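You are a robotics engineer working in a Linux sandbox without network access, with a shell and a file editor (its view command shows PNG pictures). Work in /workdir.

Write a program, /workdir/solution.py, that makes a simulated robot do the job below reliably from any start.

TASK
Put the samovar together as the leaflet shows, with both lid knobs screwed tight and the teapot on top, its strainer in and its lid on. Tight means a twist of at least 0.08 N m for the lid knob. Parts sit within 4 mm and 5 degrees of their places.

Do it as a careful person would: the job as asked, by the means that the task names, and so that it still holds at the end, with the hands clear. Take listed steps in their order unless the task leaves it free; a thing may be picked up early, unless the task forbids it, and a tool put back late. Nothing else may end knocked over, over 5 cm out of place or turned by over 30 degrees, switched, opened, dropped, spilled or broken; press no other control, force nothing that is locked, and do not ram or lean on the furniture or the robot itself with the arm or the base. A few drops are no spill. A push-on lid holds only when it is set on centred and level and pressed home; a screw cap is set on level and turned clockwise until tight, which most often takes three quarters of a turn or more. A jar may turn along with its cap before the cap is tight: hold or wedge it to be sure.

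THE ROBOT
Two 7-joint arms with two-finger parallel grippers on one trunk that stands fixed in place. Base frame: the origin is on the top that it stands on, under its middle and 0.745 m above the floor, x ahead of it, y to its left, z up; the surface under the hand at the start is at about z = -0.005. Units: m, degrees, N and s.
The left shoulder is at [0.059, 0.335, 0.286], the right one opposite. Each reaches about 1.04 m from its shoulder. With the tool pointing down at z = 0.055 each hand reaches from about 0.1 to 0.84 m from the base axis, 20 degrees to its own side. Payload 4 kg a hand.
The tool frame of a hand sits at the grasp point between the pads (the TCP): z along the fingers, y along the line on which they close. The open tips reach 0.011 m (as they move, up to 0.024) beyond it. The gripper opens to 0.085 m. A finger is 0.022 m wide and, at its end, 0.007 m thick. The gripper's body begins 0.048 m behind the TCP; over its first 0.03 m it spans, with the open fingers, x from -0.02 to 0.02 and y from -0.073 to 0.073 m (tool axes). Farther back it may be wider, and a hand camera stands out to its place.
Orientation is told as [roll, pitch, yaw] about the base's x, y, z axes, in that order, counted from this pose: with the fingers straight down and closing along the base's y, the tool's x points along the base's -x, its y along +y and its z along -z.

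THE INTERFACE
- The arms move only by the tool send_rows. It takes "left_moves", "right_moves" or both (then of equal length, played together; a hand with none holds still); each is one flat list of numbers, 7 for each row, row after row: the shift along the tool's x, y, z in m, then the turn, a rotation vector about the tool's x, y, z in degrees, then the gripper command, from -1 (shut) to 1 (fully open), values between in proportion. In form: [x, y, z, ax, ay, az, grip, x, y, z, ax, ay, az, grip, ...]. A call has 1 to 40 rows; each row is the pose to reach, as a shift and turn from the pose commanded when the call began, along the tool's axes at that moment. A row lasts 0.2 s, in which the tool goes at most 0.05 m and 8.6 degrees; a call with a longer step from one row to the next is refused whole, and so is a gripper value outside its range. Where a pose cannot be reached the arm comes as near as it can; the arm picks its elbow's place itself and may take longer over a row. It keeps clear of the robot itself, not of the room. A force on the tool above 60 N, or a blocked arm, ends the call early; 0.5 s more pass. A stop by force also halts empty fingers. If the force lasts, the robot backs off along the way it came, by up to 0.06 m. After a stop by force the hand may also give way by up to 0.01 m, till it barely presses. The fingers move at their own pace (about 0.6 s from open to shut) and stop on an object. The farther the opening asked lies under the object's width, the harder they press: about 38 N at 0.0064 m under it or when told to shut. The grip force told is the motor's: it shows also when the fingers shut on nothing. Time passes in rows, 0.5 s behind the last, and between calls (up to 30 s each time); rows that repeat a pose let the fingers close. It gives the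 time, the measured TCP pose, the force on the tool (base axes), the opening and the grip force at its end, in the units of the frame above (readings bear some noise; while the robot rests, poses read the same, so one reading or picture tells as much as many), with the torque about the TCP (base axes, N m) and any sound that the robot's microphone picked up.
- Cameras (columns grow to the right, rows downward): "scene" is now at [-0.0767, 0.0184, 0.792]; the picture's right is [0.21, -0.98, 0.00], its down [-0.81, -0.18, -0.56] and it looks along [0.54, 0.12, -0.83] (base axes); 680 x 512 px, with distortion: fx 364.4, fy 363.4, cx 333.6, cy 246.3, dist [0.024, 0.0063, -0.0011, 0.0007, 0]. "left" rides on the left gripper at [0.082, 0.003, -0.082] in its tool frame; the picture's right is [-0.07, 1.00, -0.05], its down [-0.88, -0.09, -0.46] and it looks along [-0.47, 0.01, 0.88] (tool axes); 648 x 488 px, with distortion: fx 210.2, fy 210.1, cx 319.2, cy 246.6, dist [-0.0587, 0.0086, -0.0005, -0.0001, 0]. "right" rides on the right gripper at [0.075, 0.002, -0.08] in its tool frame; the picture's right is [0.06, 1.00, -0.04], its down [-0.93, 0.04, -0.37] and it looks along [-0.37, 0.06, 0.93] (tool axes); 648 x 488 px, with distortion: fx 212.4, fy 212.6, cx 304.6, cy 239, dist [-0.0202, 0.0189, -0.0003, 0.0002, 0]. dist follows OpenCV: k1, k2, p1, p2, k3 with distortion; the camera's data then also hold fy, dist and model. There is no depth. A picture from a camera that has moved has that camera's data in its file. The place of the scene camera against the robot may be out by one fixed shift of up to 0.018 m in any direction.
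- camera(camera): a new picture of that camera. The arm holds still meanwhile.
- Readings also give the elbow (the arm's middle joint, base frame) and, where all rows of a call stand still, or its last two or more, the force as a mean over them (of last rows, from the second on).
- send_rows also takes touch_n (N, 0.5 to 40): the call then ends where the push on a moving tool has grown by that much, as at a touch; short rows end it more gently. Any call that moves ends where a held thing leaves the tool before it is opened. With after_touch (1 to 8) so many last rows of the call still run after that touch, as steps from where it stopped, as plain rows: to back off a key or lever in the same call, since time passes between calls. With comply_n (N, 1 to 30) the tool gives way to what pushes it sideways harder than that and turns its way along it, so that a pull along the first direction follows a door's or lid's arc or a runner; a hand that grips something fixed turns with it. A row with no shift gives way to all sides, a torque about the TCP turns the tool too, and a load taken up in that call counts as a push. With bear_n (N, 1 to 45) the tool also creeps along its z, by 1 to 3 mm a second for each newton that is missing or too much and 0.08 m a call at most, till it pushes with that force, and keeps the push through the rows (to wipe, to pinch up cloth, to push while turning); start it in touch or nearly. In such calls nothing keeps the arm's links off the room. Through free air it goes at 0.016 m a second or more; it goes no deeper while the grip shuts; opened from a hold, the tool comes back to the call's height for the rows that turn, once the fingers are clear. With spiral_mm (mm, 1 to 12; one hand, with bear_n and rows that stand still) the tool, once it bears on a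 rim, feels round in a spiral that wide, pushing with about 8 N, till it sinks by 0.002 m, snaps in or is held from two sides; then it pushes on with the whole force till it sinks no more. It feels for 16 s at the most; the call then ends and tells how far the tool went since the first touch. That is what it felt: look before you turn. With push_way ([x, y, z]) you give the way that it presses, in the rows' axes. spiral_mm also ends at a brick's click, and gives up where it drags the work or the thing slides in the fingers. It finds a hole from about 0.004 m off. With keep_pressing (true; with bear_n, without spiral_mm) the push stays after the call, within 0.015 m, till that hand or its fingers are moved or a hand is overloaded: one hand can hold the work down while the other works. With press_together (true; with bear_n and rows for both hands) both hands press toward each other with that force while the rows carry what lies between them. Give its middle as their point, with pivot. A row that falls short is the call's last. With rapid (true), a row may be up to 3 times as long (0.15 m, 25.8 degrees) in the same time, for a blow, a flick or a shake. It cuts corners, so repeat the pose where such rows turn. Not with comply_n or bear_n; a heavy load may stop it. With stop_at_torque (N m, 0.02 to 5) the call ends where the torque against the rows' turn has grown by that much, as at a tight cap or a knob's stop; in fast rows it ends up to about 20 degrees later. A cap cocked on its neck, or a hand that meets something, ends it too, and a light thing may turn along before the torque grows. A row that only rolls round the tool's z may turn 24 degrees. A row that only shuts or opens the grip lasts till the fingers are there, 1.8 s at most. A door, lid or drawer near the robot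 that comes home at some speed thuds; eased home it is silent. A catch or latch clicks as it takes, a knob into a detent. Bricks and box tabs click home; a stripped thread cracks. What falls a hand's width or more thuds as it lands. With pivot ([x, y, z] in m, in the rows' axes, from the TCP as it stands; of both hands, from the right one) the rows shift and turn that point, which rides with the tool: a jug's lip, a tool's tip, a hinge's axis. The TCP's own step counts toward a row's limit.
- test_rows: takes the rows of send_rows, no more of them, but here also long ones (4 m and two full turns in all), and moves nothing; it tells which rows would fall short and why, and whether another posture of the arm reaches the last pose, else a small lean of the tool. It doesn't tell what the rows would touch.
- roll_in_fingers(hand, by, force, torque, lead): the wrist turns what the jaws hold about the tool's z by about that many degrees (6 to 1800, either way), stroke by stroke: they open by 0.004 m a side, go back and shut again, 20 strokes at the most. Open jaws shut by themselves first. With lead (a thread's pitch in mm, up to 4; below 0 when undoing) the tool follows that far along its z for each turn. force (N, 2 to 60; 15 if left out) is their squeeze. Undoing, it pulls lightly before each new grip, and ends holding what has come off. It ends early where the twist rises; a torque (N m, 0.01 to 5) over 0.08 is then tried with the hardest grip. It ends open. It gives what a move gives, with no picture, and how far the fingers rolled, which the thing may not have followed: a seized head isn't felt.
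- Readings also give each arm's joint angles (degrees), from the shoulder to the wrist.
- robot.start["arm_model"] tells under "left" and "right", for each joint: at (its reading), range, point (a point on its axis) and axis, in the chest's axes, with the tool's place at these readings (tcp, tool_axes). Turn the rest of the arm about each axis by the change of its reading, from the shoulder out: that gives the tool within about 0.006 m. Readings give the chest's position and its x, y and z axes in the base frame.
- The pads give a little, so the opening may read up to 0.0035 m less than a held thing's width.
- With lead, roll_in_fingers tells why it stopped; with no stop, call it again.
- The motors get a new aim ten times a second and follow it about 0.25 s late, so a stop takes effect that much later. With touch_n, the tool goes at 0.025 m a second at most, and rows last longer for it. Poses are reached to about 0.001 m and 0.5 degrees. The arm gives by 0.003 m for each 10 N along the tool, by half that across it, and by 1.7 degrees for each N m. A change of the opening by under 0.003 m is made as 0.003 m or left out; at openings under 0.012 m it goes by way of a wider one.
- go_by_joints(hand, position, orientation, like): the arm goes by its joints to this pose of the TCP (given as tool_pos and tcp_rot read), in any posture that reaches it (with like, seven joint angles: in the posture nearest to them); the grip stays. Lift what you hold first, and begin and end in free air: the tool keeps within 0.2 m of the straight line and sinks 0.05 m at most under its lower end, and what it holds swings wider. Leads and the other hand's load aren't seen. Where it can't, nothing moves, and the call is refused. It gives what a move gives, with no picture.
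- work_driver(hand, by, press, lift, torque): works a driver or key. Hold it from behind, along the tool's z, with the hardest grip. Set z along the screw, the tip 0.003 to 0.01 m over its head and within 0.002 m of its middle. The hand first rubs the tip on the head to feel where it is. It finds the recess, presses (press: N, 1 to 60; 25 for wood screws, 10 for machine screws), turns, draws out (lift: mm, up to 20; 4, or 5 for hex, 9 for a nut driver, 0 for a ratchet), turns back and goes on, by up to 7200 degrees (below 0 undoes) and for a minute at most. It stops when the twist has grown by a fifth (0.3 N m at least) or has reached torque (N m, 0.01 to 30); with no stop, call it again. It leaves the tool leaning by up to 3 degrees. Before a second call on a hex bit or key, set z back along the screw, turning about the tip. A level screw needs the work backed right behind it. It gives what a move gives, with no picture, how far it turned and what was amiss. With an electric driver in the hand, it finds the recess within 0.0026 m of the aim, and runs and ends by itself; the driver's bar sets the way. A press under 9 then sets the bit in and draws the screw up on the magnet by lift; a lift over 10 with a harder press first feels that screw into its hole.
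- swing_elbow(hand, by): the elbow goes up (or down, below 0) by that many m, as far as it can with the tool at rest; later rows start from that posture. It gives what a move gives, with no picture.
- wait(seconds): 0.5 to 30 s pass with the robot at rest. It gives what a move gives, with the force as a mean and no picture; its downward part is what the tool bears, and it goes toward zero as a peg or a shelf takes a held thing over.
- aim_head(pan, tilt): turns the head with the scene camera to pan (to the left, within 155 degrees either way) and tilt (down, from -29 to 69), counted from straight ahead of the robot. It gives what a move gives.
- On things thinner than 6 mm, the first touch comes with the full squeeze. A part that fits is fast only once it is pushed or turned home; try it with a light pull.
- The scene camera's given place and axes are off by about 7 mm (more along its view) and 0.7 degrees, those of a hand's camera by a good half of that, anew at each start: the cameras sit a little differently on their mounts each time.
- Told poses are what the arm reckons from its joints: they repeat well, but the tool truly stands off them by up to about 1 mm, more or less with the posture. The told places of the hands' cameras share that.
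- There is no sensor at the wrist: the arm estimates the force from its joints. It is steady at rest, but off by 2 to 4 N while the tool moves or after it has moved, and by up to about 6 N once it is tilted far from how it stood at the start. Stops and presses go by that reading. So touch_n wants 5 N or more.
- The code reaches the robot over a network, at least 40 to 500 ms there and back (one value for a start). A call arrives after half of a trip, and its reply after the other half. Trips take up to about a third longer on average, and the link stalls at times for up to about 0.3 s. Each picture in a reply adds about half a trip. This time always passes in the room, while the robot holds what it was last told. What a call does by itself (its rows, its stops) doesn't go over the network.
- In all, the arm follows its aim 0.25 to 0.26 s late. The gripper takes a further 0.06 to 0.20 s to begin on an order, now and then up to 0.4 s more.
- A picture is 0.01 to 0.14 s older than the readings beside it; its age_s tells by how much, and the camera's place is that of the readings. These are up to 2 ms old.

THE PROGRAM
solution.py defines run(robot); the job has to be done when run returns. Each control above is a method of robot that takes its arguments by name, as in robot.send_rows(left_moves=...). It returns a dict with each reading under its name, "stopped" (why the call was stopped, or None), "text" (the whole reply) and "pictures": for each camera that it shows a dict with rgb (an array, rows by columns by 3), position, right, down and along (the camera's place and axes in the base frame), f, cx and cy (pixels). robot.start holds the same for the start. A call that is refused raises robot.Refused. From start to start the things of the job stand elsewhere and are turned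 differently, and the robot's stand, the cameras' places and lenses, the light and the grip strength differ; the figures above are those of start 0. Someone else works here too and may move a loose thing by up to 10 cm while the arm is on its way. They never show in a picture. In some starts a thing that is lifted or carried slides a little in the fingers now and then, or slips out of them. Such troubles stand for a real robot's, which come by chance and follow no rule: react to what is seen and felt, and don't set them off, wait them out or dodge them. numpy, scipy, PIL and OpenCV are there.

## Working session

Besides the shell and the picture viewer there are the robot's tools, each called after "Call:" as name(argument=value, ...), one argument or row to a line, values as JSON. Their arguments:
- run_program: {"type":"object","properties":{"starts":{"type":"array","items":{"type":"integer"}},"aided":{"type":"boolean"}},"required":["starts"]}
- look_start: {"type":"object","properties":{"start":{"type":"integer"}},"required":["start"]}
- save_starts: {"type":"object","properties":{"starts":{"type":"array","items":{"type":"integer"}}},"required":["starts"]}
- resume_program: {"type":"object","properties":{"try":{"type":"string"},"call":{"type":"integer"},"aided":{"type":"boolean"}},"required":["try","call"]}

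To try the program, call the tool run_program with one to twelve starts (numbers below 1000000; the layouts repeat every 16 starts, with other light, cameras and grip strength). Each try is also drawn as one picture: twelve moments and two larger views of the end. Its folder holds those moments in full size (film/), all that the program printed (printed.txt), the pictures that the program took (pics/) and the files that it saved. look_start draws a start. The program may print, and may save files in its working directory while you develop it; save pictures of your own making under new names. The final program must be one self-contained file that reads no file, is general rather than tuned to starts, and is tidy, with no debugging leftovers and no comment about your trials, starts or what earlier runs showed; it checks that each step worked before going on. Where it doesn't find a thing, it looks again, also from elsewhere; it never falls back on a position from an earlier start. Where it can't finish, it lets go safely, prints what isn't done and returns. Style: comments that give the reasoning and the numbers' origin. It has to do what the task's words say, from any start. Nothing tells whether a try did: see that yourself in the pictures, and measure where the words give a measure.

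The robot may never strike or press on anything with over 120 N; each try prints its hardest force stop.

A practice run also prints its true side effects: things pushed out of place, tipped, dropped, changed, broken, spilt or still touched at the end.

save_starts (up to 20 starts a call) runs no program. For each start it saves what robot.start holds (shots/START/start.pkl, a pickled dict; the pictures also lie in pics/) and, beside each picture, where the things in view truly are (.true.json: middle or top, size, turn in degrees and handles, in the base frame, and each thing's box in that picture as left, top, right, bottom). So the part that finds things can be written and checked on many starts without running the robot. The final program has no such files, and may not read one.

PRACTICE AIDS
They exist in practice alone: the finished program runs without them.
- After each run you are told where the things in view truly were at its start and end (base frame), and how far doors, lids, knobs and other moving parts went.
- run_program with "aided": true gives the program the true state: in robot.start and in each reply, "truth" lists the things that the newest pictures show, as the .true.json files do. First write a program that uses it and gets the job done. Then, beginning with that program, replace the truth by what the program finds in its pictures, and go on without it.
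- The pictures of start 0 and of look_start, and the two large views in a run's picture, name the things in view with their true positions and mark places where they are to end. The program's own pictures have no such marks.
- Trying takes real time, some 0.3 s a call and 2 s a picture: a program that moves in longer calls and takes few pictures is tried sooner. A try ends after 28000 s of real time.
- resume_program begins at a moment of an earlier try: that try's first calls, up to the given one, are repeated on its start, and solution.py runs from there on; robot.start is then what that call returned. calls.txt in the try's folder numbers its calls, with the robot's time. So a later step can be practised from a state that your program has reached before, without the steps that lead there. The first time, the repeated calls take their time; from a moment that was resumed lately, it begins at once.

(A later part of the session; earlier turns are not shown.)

```bash
cd /workdir && cat src/60_scene.py src/70_planning.py
```

```text
# --------------------------------------------------------------------------------------
# The scene: what is where
# --------------------------------------------------------------------------------------

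# How far a pose may be out, along and about x, y and z.
FLAT = np.array([0.01, 0.01, 0.001, 0.3, 0.3, 20])  # on the board, whose height is known to 1 mm
PROPPED = np.array([0.005, 0.005, 0.005, 12, 12, 12])  # with one side up on the board's 9 mm edge
SEATED = np.array([0.003, 0.003, 0.00005, 0.03, 0.03, 3])  # level on its seat, within the seat's play
ASKEW = np.array([0.003, 0.003, 0.003, 3, 3, 3])  # near its seat, but maybe not down on it
MATE = np.array([0.001, 0.001, 0.0005, 0.01, 0.01, 0.01])  # a stud or socket, after its part has been fitted
# In the tool's axes, between the pads, which leave a thing only to slide and to swivel in their own plane:
PINCHED = np.array([0.00025, 0.0002, 0.00025, 0.15, 0.25, 0.4])  # as it was taken
SLID = np.array([0.001, 0.0003, 0.001, 0.5, 2, 1])  # after a slide


def still_there(view, thing, others):
    """Whether a close view bears out a thing's pose, to the few mm that a single one can tell."""
    spreads = SEATED if tilt_of(thing.pose) < 3 else ASKEW
    pose = fit([view], thing.kind.shape, thing.pose, shift(*thing.middle), spreads, others)
    return (math.dist(carry(pose, thing.kind.middle), thing.middle) < 0.005 + 0.04 * thing.kind.radius
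            and likeness([view], thing.kind.shape, pose, others) > 0.3)


class Scene:
    """The board and the things on and round it, as far as they are known."""

    def __init__(self, board, views, fixtures):
        self.board, self.fixtures = board, fixtures
        self.tints = {camera: np.median([view.board_colour(board) for view in views if view.camera == camera], 0)
                      for camera in {view.camera for view in views}}
        # Large things come first, so that no piece of them is taken for a small one.
        self.things = [Thing(kind) for kind in
                       (BODY, LEAFLET, LID, TEAPOT, CROWN, BLOCK, TEAPOT_LID, STRAINER, TAP, KNOB, KNOB)]
        (self.body, self.leaflet, self.lid, self.teapot, self.crown, _, self.teapot_lid, self.strainer, self.tap,
         *self.knobs) = self.things

    def others(self, *without):
        """The things that may hide something."""
        return [thing for thing in self.things if thing.pose is not None and thing not in (self.leaflet, *without)]

    def samovar(self):
        """The body and what is on it. Nothing else is tall enough to hide a whole part from above."""
        return [thing for thing in self.others() if thing.middle[2] > self.board[2, 3] + 0.07]

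    def floor(self):
        return placed(self.board, [box(*np.outer(BOARD_HALF, (-1, 1)), (-0.1, 0)),
                                   box((-2, 2), (-2, 2), (-0.2, -BOARD_THICK))])

    def obstacles(self, *without):
        """All that stands on the table. What lies outside the searched area counts as full up to 0.25 m."""
        known = self.leaflet.pose is not None
        solids = self.fixtures + placed(self.board, [box((-2, 2), (0.45 if known else 0.22, 2), (0, 0.25)),
                                                     box((-2, -0.7), (-2, 2), (0, 0.25))])
        for thing in self.others(*without) + [self.leaflet] * known:
            solids = solids + placed(thing.pose, thing.kind.solids)
        return solids

    def grounded(self, points):
        """The places on the board or the table that lie under points."""
        places = carry(inverse(self.board), points)
        places[:, 2] = -BOARD_THICK * (np.abs(places[:, :2]) > BOARD_HALF).any(1)
        return carry(self.board, places)

    def spots(self, middle, half, step):
        """A grid of places where a thing may lie: on the board, the table and the samovar's lid."""
        ticks = [np.arange(-h, h + step / 2, step) for h in half]
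        grid = np.stack(np.meshgrid(*ticks, [0.0]), -1).reshape(-1, 3)
        spots = self.grounded(carry(moved_to(self.board, middle), grid))
        if self.lid.pose is not None:
            raised = spots * [1, 1, 0] + (self.lid.pose[2, 3] + 0.011) * UP
            spots = np.vstack([spots, raised[np.linalg.norm(raised - self.lid.middle, axis=1) < 0.085]])
        return spots

    def coloured(self, views, kind, places):
        """At which places most views show the kind's colour. All but pale metal stands out from its surround."""
        shares, mixes = [], np.float32([[1 / 3, 1, 0], [1 / 3, -1, 1], [1 / 3, 0, -1]])
        for view in views:
            colours = (view.logs - self.tints[view.camera]) @ mixes
            mask = cv2.inRange(colours, *np.transpose(kind.colour)) / np.float32(255)
            width = round(5 * kind.radius * view.f / view.eye[2])
            share = cv2.GaussianBlur(mask, (0, 0), 2) - (kind.colour != PALE) * cv2.blur(mask, (width, width))
            shares.append(np.where(in_sight(view, places, self.samovar()), sample(share, view.project(places)), np.nan))
        return upper_mean(np.array(shares)) > 0.3

    def best_of(self, thing, views, poses, least):
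        """Fits each of the poses, and gives the thing the best one if its likeness is above `least`."""
        kind, others = thing.kind, self.others(thing)

        def fitted(shape, pose, spreads, reach=0.005):
            pose = fit(views, shape, pose, shift(*carry(pose, kind.middle)), spreads, others, reach)
            return likeness(views, shape, pose, others), pose

        score, pose = max((fitted(kind.core, pose, FLAT) for pose in poses), key=lambda f: f[0], default=(0, None))
        if pose is None:
            return False
        spreads, middle = FLAT, carry(pose, kind.middle)
        to_edge = abs(min(BOARD_HALF - np.abs(carry(inverse(self.board), middle)[:2])))
        to_others = Solids(self.obstacles(thing)).gap(carry(pose, kind.skin))
        if kind.grips and (to_edge < kind.radius or to_others < 0 and tilt_of(pose) > 5):  # it may lie propped up
            propped = fitted(kind.core, fitted(kind.core, pose, PROPPED, 0.008)[1], PROPPED)
            if propped[0] > score + 0.015 and angle_between(propped[1][:3, 2], pose[:3, 2]) > 3:
                (score, pose), spreads = propped, PROPPED
        if score < least:
            return False
        thing.pose = fitted(kind.shape, spun(views, kind, pose, others), spreads)[1] if kind.marks else pose
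        return True

    def search(self, thing, views, middle=None, half=(0.58, 0.33), shunned=(), least=0.35):
        """Looks for a thing in wide views, in the usual attitude first. Tells whether it was found."""
        kind, thing.pose, thing.views = thing.kind, None, []
        if kind is LEAFLET:  # it stands behind the board and faces it
            spots = self.spots(carry(self.board, [0, 0.26, 0]), (0.5, 0.09), 0.007)
            stances = [moved_to(self.board, 0) @ turn(z=yaw) for yaw in np.arange(-25, 26, 2.5)]
            poses = sweep(views, kind, stances, spots)[:3]  # they may be out by a panel
            return self.best_of(thing, views, [pose @ shift(x) for pose in poses for x in (0, -0.082, 0.082)], 0.38)
        spots = self.spots(self.board[:3, 3] if middle is None else middle, half, 0.004)
        rivals = [other for other in self.others() if other.kind.radius > 0.6 * kind.radius]  # it may cover smaller ones
        taken = Solids(self.fixtures + [cylinder(0.01, -1, 1, *place[:2]) for place in shunned]
                       + [solid for other in rivals for solid in placed(other.pose, other.kind.solids)])
        poses = []
        for rest in kind.rests:
            middle = carry(rest, kind.middle)
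            free = spots[self.coloured(views, kind, spots + middle)]
            free = free[taken.gaps(free + middle).min(0) > kind.radius / 4]
            poses += sweep(views, kind, kind.stances(rest), free, self.samovar())
            if kind is not KNOB and self.best_of(thing, views, poses, 0.5):
                return True
        return self.best_of(thing, views, poses, least)

    def take_stock(self, views):
        """Looks for all things that are missing. The body's tap tells the board's front from its back."""
        for thing in self.things:
            if thing.pose is None and self.search(thing, views) and thing is self.body:
                self.board = self.board @ turn(z=180 * (thing.pose[:3, 1] @ self.board[:3, 1] < 0))

    def review(self, views):
        """Looks for the loose things again that wide views no longer show in their places."""
        for thing in [thing for thing in self.others() if thing not in self.samovar()]:
            pose, some = thing.pose, [view for view in views if in_sight(view, thing.middle[None], self.samovar())]
            if len(some) > 2 and likeness(some, thing.kind.core, pose, self.others(thing)) < 0.25:
                if not self.search(thing, some, thing.middle, (0.12, 0.12)):
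                    thing.pose = pose

    def pin_down(self, thing, views):
        """Finds a thing's exact pose in close views, trying every attitude. Tells whether it is there."""
        soft = [view.softened(0.0012 / view.pixel_size(thing.middle)) for view in views]
        spots = self.spots(thing.middle, (0.03, 0.03), 0.0025)
        poses = [pose for rest in thing.kind.rests for pose in sweep(soft, thing.kind, thing.kind.stances(rest), spots)]
        return self.best_of(thing, views, poses, thing.kind.least)

    def pin_askew(self, thing, views):
        """The same for a thing that may hang on a rim, up to 2 cm and 25 degrees from where it is expected."""
        kind, others = thing.kind, self.others(thing)

        def fitted(pose):
            for reach in (0.008, 0.003):
                pose = fit(views, kind.shape, pose, shift(*carry(pose, kind.middle)), ASKEW, others, reach)
            sunk = carry(pose, kind.skin)[:, 2].min() < self.board[2, 3] - 1.5 * BOARD_THICK
            return 0 if sunk else likeness(views, kind.shape, pose, others), pose

        found = [fitted(thing.pose)]
        if found[0][0] < kind.least + 0.07:
            soft = [view.softened(0.0015 / view.pixel_size(thing.middle)) for view in views]
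            stances = [turn(*way) @ moved_to(thing.pose, 0) @ shift(*-kind.middle)
                       for way in (np.zeros(3), *circle(12, 0, 6), *circle(24, 0, 12))]
            spots = thing.middle + 0.003 * np.array(list(itertools.product(range(-7, 8), repeat=3)))
            found += map(fitted, sweep(soft, kind, stances, spots))
        score, pose = max(found, key=lambda one: one[0])
        if score > kind.least:
            thing.pose = pose
        return score > kind.least
# --------------------------------------------------------------------------------------
# Planning: which arm, which grasp, and from where to look
# --------------------------------------------------------------------------------------

BACK = 0.06  # a grasp begins and ends this far back along the fingers
GAPE, LOOSE = 0.02, 0.012  # the fingers open this much wider than a thing to take it, and to let it go
LIFT = 0.045  # a thing is first lifted this far, which takes it out of any seat
STEEP = 62  # leaning further from the vertical, the hand would meet the table

Plan = collections.namedtuple("Plan", "worth arm grasp goal")
Push = collections.namedtuple("Push", "arm first last")


def lean_of(tool):
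    return np.degrees(np.arccos(np.clip(-tool[..., 2, 2], -1, 1)))


def leans(angles, count):
    """No lean, and leans by each of the angles toward `count` sides."""
    return [shift()] + [turn(*way) for angle in angles for way in circle(angle, 0, count)]


def comfort(arm, tools):
    """Up to 20 points for each pose that the arm works at easily, with the fingers down and the pads level."""
    points = np.full(len(tools), -math.inf)
    apt = (lean_of(tools) < STEEP) & (np.abs(tools[:, 2, 1]) < 0.4)
    tools = tools[apt]
    ease = np.min([arm.ease(poses) for poses in (tools, tools @ shift(z=-BACK), shift(z=LIFT) @ tools)], 0)
    # With its last joint far round, the arm swings its elbow out.
    points[apt] = (np.where(ease > 1, np.minimum(ease, 20), -math.inf) - 0.4 * lean_of(tools)
                   - 30 * np.abs(tools[:, 2, 1]) - (arm.posture(tools)[:, 6] / 40) ** 2)
    return points


def room(arm, tool, width, wider, around, touched):
    """Up to 40 points for room round the hand. It may come closer to `touched`: the thing and the floor."""
    points = hand_points(round(width + wider, 3))
    # The tips advance as they shut; for the last 2 mm of that they may graze the floor.
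    shutting = shift(z=max(tip_reach(width) - tip_reach(width + wider) - 0.002, 0))
    gap, near = 1, touched.gap(carry(tool @ shutting, points))
    for up, back in ((0, 0), (0, 0.02), (0, BACK), (0.05, BACK), (0.1, BACK)):  # the way out
        gap = min(gap, arm.gap(shift(z=up) @ tool @ shift(z=-back), points, around))
        if gap < 0.0015 or near < 0.001:
            return -math.inf
    return 30 * math.sqrt(min(gap / 0.02, 1)) + 10 * min(near / 0.004, 1)


def best_plan(scene, arms, thing, start, goals, grasps):
    """The best way to take a thing from a pose to one of the goals without letting go; or None.

    `arms` and `goals` pair each choice with points of its own.
    """
    kind, around = thing.kind, {arm: Solids(scene.obstacles(thing) + arm.neighbour) for arm, _ in arms}
    rooms = {}  # many grasps of a round thing put the tool in the same pose

    def room_at(arm, pose, grasp, wider):
        tool = pose @ grasp.pose
        key = arm, grasp.width + wider, (tool.round(4) + 0).tobytes()
        if key not in rooms:
            touched = Solids(scene.floor() + placed(pose, kind.solids))
            rooms[key] = room(arm, tool, grasp.width, wider, around[arm], touched)
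        return rooms[key]

    yaws = range(0, 360, kind.period or 15)
    ends = np.reshape([goal @ turn(z=yaw) for goal, _ in goals for yaw in yaws], (-1, 4, 4))
    bonuses = np.repeat([bonus for _, bonus in goals], len(yaws))
    tools, options = start @ np.reshape([grasp.pose for grasp in grasps], (-1, 4, 4)), []
    for arm, favour in arms:
        for grasp, tool, worth in zip(grasps, tools, comfort(arm, tools)):
            if worth > -math.inf:
                worth -= 40 * sum(tried is arm and distance(tool, earlier) < 0.025 and angle_apart(tool, earlier) < 35
                                  for tried, earlier in thing.tries)
                options.append((arm, grasp, worth + favour - grasp.cost + bonuses + comfort(arm, ends @ grasp.pose)))
    # Room is slow to reckon, so it is left out for all that could not win with its full 40 points at each end.
    best = Plan(-math.inf, None, None, None)
    for arm, grasp, worths in sorted(options, key=lambda option: -option[2].max(initial=-math.inf)):
        if (worths + 80 > best.worth).any():
            worths += room_at(arm, start, grasp, GAPE)
            for k in itertools.takewhile(lambda k: worths[k] + 40 > best.worth, np.argsort(-worths)):
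                worth = worths[k] + room_at(arm, ends[k], grasp, LOOSE)
                if worth > best.worth:
                    best = Plan(worth, arm, grasp, ends[k])
    return best if best.arm else None


def free_slides(scene, thing):
    """The shifts by which a thing can slide over the floor: short ones first, and among them those to the open."""
    points = carry(thing.pose, thing.kind.skin)
    things, floor = Solids(scene.obstacles(thing)), Solids(scene.floor())

    def is_free(slide):
        return all(solids.gap(points + share * slide) > min(solids.gap(points), 0) - 0.002
                   for solids in (things, floor) for share in np.linspace(0, 1, 9))

    def price(slide):
        outside = np.abs(carry(inverse(scene.board), thing.middle + slide)[:2]) - BOARD_HALF  # near the table's edge
        return np.linalg.norm(slide) + max(*outside, 0) - things.gap(points + slide + 0.05 * UP)

    return sorted(filter(is_free, np.vstack([circle(far) for far in (0.03, 0.06, 0.09)])), key=price)


def push_for(scene, arms, thing, slide):
    """A way to make a thing slide by pushing it with the shut fingers; or None."""
    way, floor = unit(slide), Solids(scene.floor())
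    touched = Solids(scene.floor() + placed(thing.pose, thing.kind.solids))
    rear = thing.middle + way * ((carry(thing.pose, thing.kind.skin) - thing.middle) @ way).min()
    # The tips' lower corners pass 3 mm above the floor.
    attitudes = np.array([shift(z=0.003 + 0.011 * math.sin(math.radians(tilt_of(lean)))) @ lean @ turn(z=yaw)
                          @ FINGERS_DOWN @ shift(z=-tip_reach(0))
                          for lean in leans((20, 40, 60), 12) for yaw in range(0, 360, 30)])
    for arm, behind in itertools.product(arms, (0.014, 0.026)):
        around = Solids(scene.obstacles(thing) + arm.neighbour)
        path = np.linspace(rear - behind * way, rear - 0.008 * way + slide, 5)  # the tips are 8 mm thick
        path[:, 2] = scene.grounded(path)[:, 2].max()
        tools = np.array([shift(*place) @ attitudes for place in path])
        worths = comfort(arm, tools[0]) + comfort(arm, tools[-1])
        for k in np.argsort(-worths)[:np.isfinite(worths).sum()]:
            if all(room(arm, tool, 0, 0, around, floor if step else touched) > 0
                   for step, tool in enumerate(tools[:, k])):
                return Push(arm, tools[0, k], tools[-1, k])
    return None


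def free_places(scene, arms, thing):
    """A few roomy places on the board to set a thing down: the best for each arm, and for both."""
    spots = scene.spots(scene.board[:3, 3], BOARD_HALF - thing.kind.radius - 0.02, 0.03)
    spots = spots[spots[:, 2] < scene.board[2, 3] + 0.001]
    solids = Solids(scene.obstacles(thing))
    gaps = np.min([solids.gaps(spots + z * UP).min(0) for z in (0.01, 0.13)], 0)
    eases = np.array([[min(arm.ease(shift(*spot + 0.06 * UP) @ turn(z=heading(arm.shoulder - spot)) @ FINGERS_DOWN), 25)
                       for spot in spots] for arm in arms])
    worth = 250 * np.minimum(gaps, 0.13) - 15 * np.linalg.norm(spots - thing.middle, axis=1)
    worth[gaps < thing.kind.radius + 0.015] = -math.inf
    chosen = set()
    for ease in (*eases, eases.min(0)):
        first = np.argmax(worth + ease)
        chosen |= {first, np.argmax(worth + ease - 100 * (np.linalg.norm(spots - spots[first], axis=1) < 0.08))}
    return [shift(*spots[k]) for k in sorted(chosen) if worth[k] > -math.inf]


def vantages(scene, arm, target, back, count, others):
    """Tool poses from which the hand's camera sees a point from different sides, `back` or more away."""
    solids, options = Solids(scene.obstacles() + scene.floor() + arm.neighbour), []
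    for further, lean, yaw in itertools.product((0, 0.05, 0.13), leans((18, 38), 6), range(0, 360, 30)):
        tool = shift(*target) @ lean @ turn(z=yaw) @ FINGERS_DOWN @ shift(z=-back - further)
        if arm.ease(tool) > 3:
            eye = carry(tool, EYE)
            hidden = any(other.hides(target[None], eye) for other in others)
            options.append((tool, eye, arm.posture(tool), 0.7 * lean_of(tool) + 250 * further + 200 * hidden))

    def usable(option):
        return all(arm.gap(shift(z=up) @ option[0], hand_points(OPEN), solids) > 0.012 for up in (0, 0.08, 0.2))

    def price(option):
        _, eye, posture, cost = option
        apart = min([50] + [angle_between(eye - target, earlier[1] - target) for earlier in chosen])
        last = chosen[-1][2] if chosen else arm.posture(arm.aim)
        return cost - apart + 0.04 * np.abs(posture - last).max() + (posture[6] / 65) ** 4

    chosen = []
    for _ in range(count):
        chosen += itertools.islice(filter(usable, sorted(options, key=price)), 1)
    return [option[0] for option in chosen]
```

```bash
cd /workdir && cat src/40_views.py src/50_finding.py
```

```text
# --------------------------------------------------------------------------------------
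# Pictures, and the gridded board as their yardstick
# --------------------------------------------------------------------------------------

BOARD_HALF = np.array([0.36, 0.165])
BOARD_THICK = 0.009
GRID = 0.04


def sample(image, pixels):
    """The image at pixel positions of any shape."""
    count = pixels.size // 2
    rows = np.zeros((count // 256 + 1, 256, 2), np.float32)  # OpenCV takes no very long rows
    rows.reshape(-1, 2)[:count] = pixels.reshape(-1, 2)
    values = cv2.remap(image, rows, None, cv2.INTER_LINEAR, borderMode=cv2.BORDER_REPLICATE)
    return values.reshape(-1, *image.shape[2:])[:count].reshape(pixels.shape[:-1] + image.shape[2:])


def peaks(curves):
    """Where each row is highest, between its samples, counted from the row's middle; and how high."""
    rows = np.arange(len(curves))
    best = np.clip(curves.argmax(1), 1, curves.shape[1] - 2)
    before, top, after = (curves[rows, best + k] for k in (-1, 0, 1))
    part = np.clip((after - before) / 2 / np.maximum(2 * top - before - after, 1e-9), -1, 1)
    return best + part - (curves.shape[1] - 1) / 2, top


def grain_of(image, blur):
    """The way across the edges at each pixel, as the cosine and sine of twice its angle; 0 where plain."""
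    smooth = functools.partial(cv2.GaussianBlur, ksize=(0, 0), sigmaX=0.7 * blur)
    dx, dy = (cv2.Scharr(smooth(image), -1, *order, scale=blur / 32) for order in ((1, 0), (0, 1)))
    xx, yy, xy = (smooth(product.mean(2)) for product in (dx * dx, dy * dy, dx * dy))
    return np.dstack([xx - yy, 2 * xy]) / (xx + yy + 0.025 ** 2)[..., None]  # 2.5 % a pixel is above the noise


class View:
    """One picture, freed of distortion, and where it was taken from."""

    def __init__(self, camera, picture, mount, tool=None, opening=None):
        self.camera, self.tool, self.opening = camera, tool, opening
        self.told = shift(*picture["position"])
        self.told[:3, :3] = np.transpose([picture["right"], picture["down"], picture["along"]])
        self.f = picture["f"]
        # The camera's data count from the picture's corner, OpenCV from the first pixel's middle.
        self.lens = np.array([[self.f, 0, picture["cx"] - 0.5], [0, picture.get("fy", self.f), picture["cy"] - 0.5],
                              [0, 0, 1]])
        self.size = picture["rgb"].shape[1::-1]
        source = cv2.initUndistortRectifyMap(self.lens, np.array(picture.get("dist", [0.0] * 5)), None, self.lens,
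                                             self.size, cv2.CV_32FC2)[0]
        self.rgb = np.float32(cv2.remap(np.ascontiguousarray(picture["rgb"], np.uint8), source, None, cv2.INTER_CUBIC))
        self.frame = np.pad(((source >= 2) & (source <= np.subtract(self.size, 3))).all(2)[2:-2, 2:-2], 2)
        # In logarithms, differences depend neither on the exposure nor on the colour cast.
        # The 20 grey levels keep the grain of black things small.
        self.logs = np.log(self.rgb + 20)
        self.blur, self.grain = 1, grain_of(self.logs, 1)
        self.mount(mount)

    def mount(self, correction):
        """Sets how the camera truly sits, and masks its own hand."""
        self.pose = self.told @ correction
        self.eye = self.pose[:3, 3]
        self.matrix = self.lens @ inverse(self.pose)[:3]
        self.free = self.frame.astype(np.uint8)
        if self.tool is not None:
            for solid in placed(self.tool, finger_solids(self.opening) + HAND_SOLIDS[:1]):
                outline = cv2.convexHull(self.project(skin([solid], 1.0)).round().astype(np.int32))
                cv2.fillConvexPoly(self.free, outline, 0)
        self.free = cv2.erode(self.free, np.ones((3, 3), np.uint8))

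    def project(self, points):
        scaled = points @ self.matrix[:, :3].T + self.matrix[:, 3]
        return scaled[..., :2] / np.maximum(scaled[..., 2:], 1e-3)

    def rays(self, pixels):
        """The directions of pixels, in the camera's own axes."""
        return np.concatenate([pixels, np.ones_like(pixels[..., :1])], -1) @ np.linalg.inv(self.lens).T

    def shows(self, pixels):
        return sample(self.free, pixels) > 0

    def board_colour(self, board):
        """The logarithms of the board's colour here: the middle of the bluer half of what is seen on it."""
        pixels = self.project(carry(board, skin([box(*np.outer(BOARD_HALF, (-1, 1)), (0, 0))], 0.008)))
        colours = sample(self.logs, pixels)[self.shows(pixels)]
        blue = colours @ [-1, 0, 1]
        return np.median(colours[blue >= np.median(blue)], 0) if len(colours) > 20 else np.log([100, 125, 150])

    def softened(self, blur):
        """The same view with edges that are felt from `blur` times as far."""
        soft = copy.copy(self)
        if blur > 1:
            soft.blur, soft.grain = blur, grain_of(self.logs, blur)
        return soft

    def pixel_size(self, points):
        return (points - self.eye) @ self.pose[:3, 2] / self.f


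def find_board(view):
    """The board's rough pose, as the rectangle of its size that is bluest against its surround; or None."""
    cell, best = 0.005, (0.15, None)  # the board is some 0.4 bluer than the table; things on it halve that
    ticks = np.arange(-0.9, 0.9, cell)
    plane = np.stack([*np.meshgrid(ticks, ticks), np.zeros((len(ticks), len(ticks)))], -1)
    for yaw in range(0, 180, 2):
        frame = shift(0.45) @ turn(z=yaw)
        pixels = view.project(carry(frame, plane))
        seen = view.shows(pixels).astype(np.float32)
        blue = sample(view.logs[..., 2] - view.logs[..., 0], pixels)
        blue = np.clip(blue - np.median(blue[seen > 0]), 0, 0.6) * seen
        sums = []
        for margin in (0, 0.03):
            size = tuple(int(n) | 1 for n in 2 * (BOARD_HALF + margin) / cell)
            sums.append((cv2.boxFilter(blue, -1, size, normalize=False, borderType=cv2.BORDER_CONSTANT), np.prod(size)))
        (inner, inner_count), (whole, whole_count) = sums
        contrast = inner / inner_count - (whole - inner) / (whole_count - inner_count)
        if contrast.max() > best[0]:
            best = contrast.max(), frame @ shift(*plane.reshape(-1, 3)[contrast.argmax()])
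    return best[1]


def board_marks(view, board, lines, reach, outline):
    """Finds pieces of the board's outline or grid, within `reach` of where they are expected.

    `lines` holds their places along the board's x and y. Gives each piece's ray, axis and due place.
    """
    middles = [(axis, place, along) for axis in (0, 1) for place in lines[axis]
               for along in np.arange(-8, 9) * GRID if abs(along) < BOARD_HALF[1 - axis] - 0.02]
    axes, places, alongs = map(np.array, zip(*middles))
    across, lengthwise = np.eye(3)[axes], np.eye(3)[1 - axes]
    middles = places[:, None] * across + alongs[:, None] * lengthwise
    step = 0.0005
    offsets = np.arange(-round(reach / step), round(reach / step) + 1) * step
    # The thin lines come out dashed from afar, so each piece is averaged along its length.
    pixels = view.project(carry(board, middles[:, None, None] + offsets[:, None] * across[:, None, None]
                                + np.linspace(-0.018, 0.018, 19)[:, None, None] * lengthwise[:, None, None]))
    colours = sample(view.logs, pixels)
    blur = max(view.pixel_size(board[:3, 3]) * 0.7, 0.0007) / step
    seen = view.shows(pixels).all((1, 2)) & (view.pixel_size(carry(board, middles)) > 0)
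    blue = (colours - view.board_colour(board)) @ [-1, 0, 1]
    if outline:
        steps = ndimage.gaussian_filter1d(np.clip(blue, -0.3, -0.1).mean(1), 0.004 / step, order=1) * 0.01 / step
        found, strength = peaks(steps * -np.sign(places)[:, None])
        good = seen & (strength > 0.12)
    else:
        ridge = -ndimage.gaussian_filter1d(colours[..., :2].mean((1, 3)), blur, order=2, truncate=6) * blur ** 2
        found, strength = peaks(ridge)
        plain = colours[:, :, [0, -1]].std((1, 2)).max(1) < 0.07  # no thing lies beside the line
        good = seen & plain & (strength > 0.008) & (blue.mean((1, 2)) > -0.12)
    spots = carry(board, middles + (found * step)[:, None] * across)
    return view.rays(view.project(spots))[good], axes[good], places[good]


def find_pads(views):
    """Where the TCP lies in a hand camera's axes, from the open pads in the mean of its pictures."""
    view = views[0]
    y, tip = view.opening / 2, tip_reach(view.opening)
    # Edges of a pad's dark face and of its light flank: two ends, and the way from dark to light.
    edges = np.array([[(-0.011, y, tip - 0.030), (-0.011, y, tip - 0.007), (-1, 0, 0)],
                      [(-0.006, y, tip), (0.006, y, tip), (0, 0, 1)],
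                      [(0.011, y + 0.0011, tip - 0.035), (0.011, y + 0.0011, tip - 0.007), (0, 1, 0)],
                      [(0.011, y + 0.0073, tip - 0.035), (0.011, y + 0.0073, tip - 0.016), (0, -1, 0)],
                      [(0.011, y + 0.0025, tip - 0.0375), (0.011, y + 0.0065, tip - 0.0375), (0, 0, 1)]])
    edges = np.vstack([edges, edges * [1, -1, 1]])
    points = np.linspace(edges[:, 0], edges[:, 1], 8, axis=1)
    ends = view.project(carry(view.tool, np.stack([edges[:, 0], edges[:, 1], edges[:, 0] + 1e-4 * edges[:, 2]])))
    normals = unit(ends[1] - ends[0])[:, ::-1] * [1, -1]
    normals *= np.sign(((ends[2] - ends[0]) * normals).sum(1, keepdims=True))
    grey = np.mean([other.rgb.mean(2) for other in views], 0, dtype=np.float32)
    offset = np.zeros(3)
    for step, count in ((0.001, 15), (0.00015, 10)):
        blur = max(1.0, step / view.pixel_size(view.tool[:3, 3]))
        slopes = np.dstack([ndimage.gaussian_filter(grey, blur, order=order) for order in ((0, 1), (1, 0))]) * blur
        tries = offset + step * np.array(list(itertools.product(range(-count, count + 1), repeat=3)))
        pixels = view.project(carry(view.tool, tries[:, None, None] + points))
        scores = np.tanh((sample(slopes, pixels) * normals[:, None]).sum(-1) / 15).mean((1, 2))
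        offset = tries[scores.argmax()]
    return carry(inverse(view.pose) @ view.tool, offset)


def nudge(six):
    """A small change of pose, from a shift and a turn."""
    return shift(*six[:3]) @ turn(*six[3:])


def calibrate(views, board):
    """Finds the board's pose and how each camera truly sits, so that all views agree on the grid.

    The outline comes first: it cannot be mistaken for its neighbour, as a grid line can.
    From afar a camera's shift looks much like a turn; its hand's own pads tell the two apart.
    """
    cameras = ("left", "right", "scene")
    own = [[view for view in views if view.camera == hand] for hand in cameras[:2]]
    if min(map(len, own)) < 2:
        raise Trouble("a hand's camera got too few views of the board")
    pads = [(some[0], find_pads(some)) for some in own]
    # The board and its grid are free. How far the arms and mounts may be out is in the robot's description.
    spreads = np.array([0.1, 0.1, 0.1, 10, 0.02, 0.02] + [0.0004] * 6 + ([0.004] * 3 + [0.4] * 3) * 2
                       + [0.012] * 3 + [0.7] * 3)

    def unpack(x):
        x = x * spreads
        return (board @ shift(*x[:3]) @ turn(z=x[3]), shift(*x[4:6]),
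                {camera: nudge(six) for camera, six in zip(cameras, x[12:].reshape(-1, 6))},
                dict(zip(cameras, (shift(*x[6:9]), shift(*x[9:12]), shift()))))

    def misses(x, marks):
        pose, grid, mounts, slack = unpack(x)
        out = []
        for view, outline, (rays, axes, places) in marks:
            eye = inverse(pose if outline else pose @ grid) @ slack[view.camera] @ view.told @ mounts[view.camera]
            ways = rays @ eye[:3, :3].T
            hits = eye[:3, 3] - ways * (eye[2, 3] / ways[:, 2:])
            out.append((hits[np.arange(len(axes)), axes] - places) / (0.004 if outline else 0.0007))
        return np.concatenate(out)

    def residuals(x, marks, limit):
        mounts = unpack(x)[2]
        at_pads = [carry(inverse(view.tool) @ view.told @ mounts[view.camera], tcp) / 0.0001 for view, tcp in pads]
        return np.concatenate([x, *at_pads, limit * np.arctan(misses(x, marks) / limit)])

    edges = [(-half, half) for half in BOARD_HALF]
    lines = [[place for place in (np.arange(-9, 9) + 0.5) * GRID if abs(place) < half - 0.01] for half in BOARD_HALF]
    x, rims, rulings = np.zeros(len(spreads)), [], []
    for outline, reach, limit in ((True, 0.04, 3), (True, 0.015, 1), (False, 0.012, 5), (False, 0.005, 1)):
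        pose, grid = unpack(x)[:2]
        if outline:
            rims = [(view, True, board_marks(view, pose, edges, reach, True)) for view in views]
        else:
            rulings = [(view, False, board_marks(view, pose @ grid, lines, reach, False)) for view in views]
        x = least_squares(residuals, x, args=(rims + rulings, limit), max_nfev=30).x
        pose, _, mounts, _ = unpack(x)
        for view in views:
            view.mount(mounts[view.camera])
    left = np.abs(misses(x, rulings))
    if len(left) < 150 or np.median(left) > 1.5:
        raise Trouble("the pictures do not agree on the board's grid")
    return pose, mounts
# --------------------------------------------------------------------------------------
# Finding things: their edges are laid over the pictures and moved until they fit
# --------------------------------------------------------------------------------------

def outline(view, shape, pose, others=()):
    """The edge points that a view shows of a shape, their pixels, and the way across each edge."""
    points, tangents = shape.edges(carry(inverse(pose), view.eye))
    points, ahead = carry(pose, points), carry(pose, points + 1e-4 * tangents)
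    for other in others:
        seen = ~other.hides(points + 0.002 * unit(view.eye - points), view.eye)
        points, ahead = points[seen], ahead[seen]
    pixels = view.project(points)
    return points, pixels, unit(view.project(ahead) - pixels)[:, ::-1] * [1, -1]


def support(view, shape, pixels, across):
    """How well the picture bears out each edge point, from -1 to 1."""
    x, y = across.T.astype(np.float32)
    grain = sample(view.grain, pixels)
    along = grain[..., 0] * (x * x - y * y) + grain[..., 1] * (2 * x * y)
    if not shape.tone:
        return along
    step = np.subtract(*(sample(view.logs, pixels + side * view.blur * across) for side in (-1.5, 1.5)))
    return (1 + along) / 2 * np.tanh(step @ np.float32(shape.tone) / 0.15)


def agreement(view, shape, pixels, across):
    """The mean support of the edge points that are in view, and their share."""
    seen = view.shows(pixels)
    return (support(view, shape, pixels, across) * seen).sum(-1) / np.maximum(seen.sum(-1), 8), seen.mean(-1)


def likeness(views, shape, pose, others=()):
    """The agreement of a shape's edges with the views that show it."""
    outlines = [(view, *outline(view, shape, pose, others)[1:]) for view in views]
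    scores = [agreement(view, shape, pixels, across) for view, pixels, across in outlines if len(pixels)]
    return sum(score * share for score, share in scores) / max(sum(share for _, share in scores), len(views) / 4)


def upper_mean(scores):
    """For each column the mean over the better views; the rest may be hidden. NaN: out of the picture."""
    wanted = np.maximum(np.ceil(0.6 * np.isfinite(scores).sum(0)), min(3, len(scores))).astype(int)
    sums = np.nancumsum(-np.sort(-scores, axis=0), axis=0)
    return sums[wanted - 1, np.arange(len(wanted))] / wanted


def in_sight(view, points, others):
    seen = view.shows(view.project(points))
    for other in others:
        seen &= ~other.hides(points, view.eye)
    return seen


def sweep(views, kind, stances, spots, others=()):
    """Tries a kind in each stance on each spot. Gives the poses that fit best, one for each neighbourhood."""
    tiles = np.unique(spots[:, :2] // (0.06 + kind.radius / 2), axis=0, return_inverse=True)[1].ravel()
    sights = np.array([in_sight(view, spots + carry(stances[0], kind.middle), others) for view in views])
    scores = np.zeros((len(stances), len(spots)))
    for tile, (index, stance) in itertools.product(np.unique(tiles), enumerate(stances)):
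        here = spots[tiles == tile]  # within a tile the same edges are seen
        by_view = np.full((len(views), len(here)), np.nan)
        for view, seen, row in zip(views, sights[:, tiles == tile], by_view):
            if seen.any():
                points, _, across = outline(view, kind.core, shift(*here.mean(0)) @ stance)
                some = slice(None, None, len(points) // 70 + 1)
                pixels = view.project((here - here.mean(0))[:, None] + points[some])
                score, share = agreement(view, kind.core, pixels, across[some])
                row[:] = np.where(seen & (share > 0.4), score, np.nan)
        scores[index, tiles == tile] = upper_mean(by_view)
    poses = []
    while len(poses) < 2 + len(stances) // 3 and scores.max(initial=0) > 0.1:
        index, spot = np.unravel_index(scores.argmax(), scores.shape)
        poses.append(shift(*spots[spot]) @ stances[index])
        scores[index, np.linalg.norm(spots - spots[spot], axis=1) < 0.02] = 0
    return poses


def spun(views, kind, pose, others):
    """The pose turned about its axis so that the marks fit best."""
    step = 2.5 if kind is LID else 5  # the studs are thin
    return max((pose @ turn(z=yaw) for yaw in np.arange(0, kind.period, step)),
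               key=lambda turned: likeness(views, kind.marks, turned, [*others, Thing(kind, turned)]))


def nearest_edges(view, shape, pixels, across, reach):
    """How many pixels across the picture's nearest clear edge lies, and how far it is trusted (0 to 1)."""
    steps = np.arange(-int(2 * reach) - 5, int(2 * reach) + 6) / 2
    along = across[:, ::-1] * [1, -1]
    lines = pixels[:, None] + steps[:, None] * across[:, None]
    colours = np.mean([sample(view.rgb, lines + side * along[:, None]) for side in (-1, 0, 1)], 0)
    slopes = 2 * np.linalg.norm(ndimage.gaussian_filter1d(colours, 1.2, axis=1, order=1), axis=2)
    crests = slopes == ndimage.maximum_filter1d(slopes, 3, axis=1)
    apt = np.clip(2 * support(view, shape, lines.swapaxes(0, 1), across).T, 0, 1) * view.shows(lines)
    best = (np.sqrt(slopes) * crests * apt * np.exp(-(steps / reach) ** 2 / 2)).argmax(1)
    found, strength = peaks(slopes * (np.abs(np.arange(len(steps)) - best[:, None]) <= 1))
    trust = np.minimum(strength / 25, 1) * apt[np.arange(len(best)), best]
    return found / 2, trust * view.shows(pixels) * (np.abs(found / 2) < 1.4 * reach)


def fit(views, shape, pose, frame, spreads, others=(), reach=0.005):
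    """Moves a pose until the shape's edges lie on the pictures' edges.

    `spreads` tell how far it may be out: along, then about the axes of `frame`.
    """
    def moved(x):
        return frame @ nudge(x * spreads) @ inverse(frame)

    x = np.zeros(6)
    for span in np.geomspace(reach, 0.001, 5):
        slopes, misses, weights, limits = [np.zeros((0, 6))], [[]], [[]], [[]]
        changes = [moved(x + 0.01 * axis) @ inverse(moved(x)) for axis in np.eye(6)]
        for view in views:
            points, pixels, across = outline(view, shape, moved(x) @ pose, others)
            if len(points) < 6 or not view.shows(pixels).any():
                continue
            size = max(view.pixel_size(points.mean(0)), 0.0002)
            miss, trust = nearest_edges(view, shape, pixels, across, max(span / size, 1.5))
            slopes.append(np.transpose([((view.project(carry(change, points)) - pixels) * across).sum(1) / 0.01
                                        for change in changes]))
            misses.append(miss)
            # The points of one view share their errors (0.3 pixels, 0.3 mm), so they count as 20 at most.
            weights.append(trust * min(1, 20 / (trust.sum() + 1e-6)) / (0.3 ** 2 + (0.0003 / size) ** 2))
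            limits.append(np.full(len(miss), max(span / size / 2, 0.8)))
        slopes, misses, weights, limits = map(np.concatenate, (slopes, misses, weights, limits))
        step = np.zeros(6)
        for _ in range(5):
            weighed = slopes.T * weights / (1 + ((misses - slopes @ step) / limits) ** 2)
            step = np.linalg.solve(weighed @ slopes + np.eye(6), weighed @ misses - x)
        x += step
    return moved(x) @ pose
```

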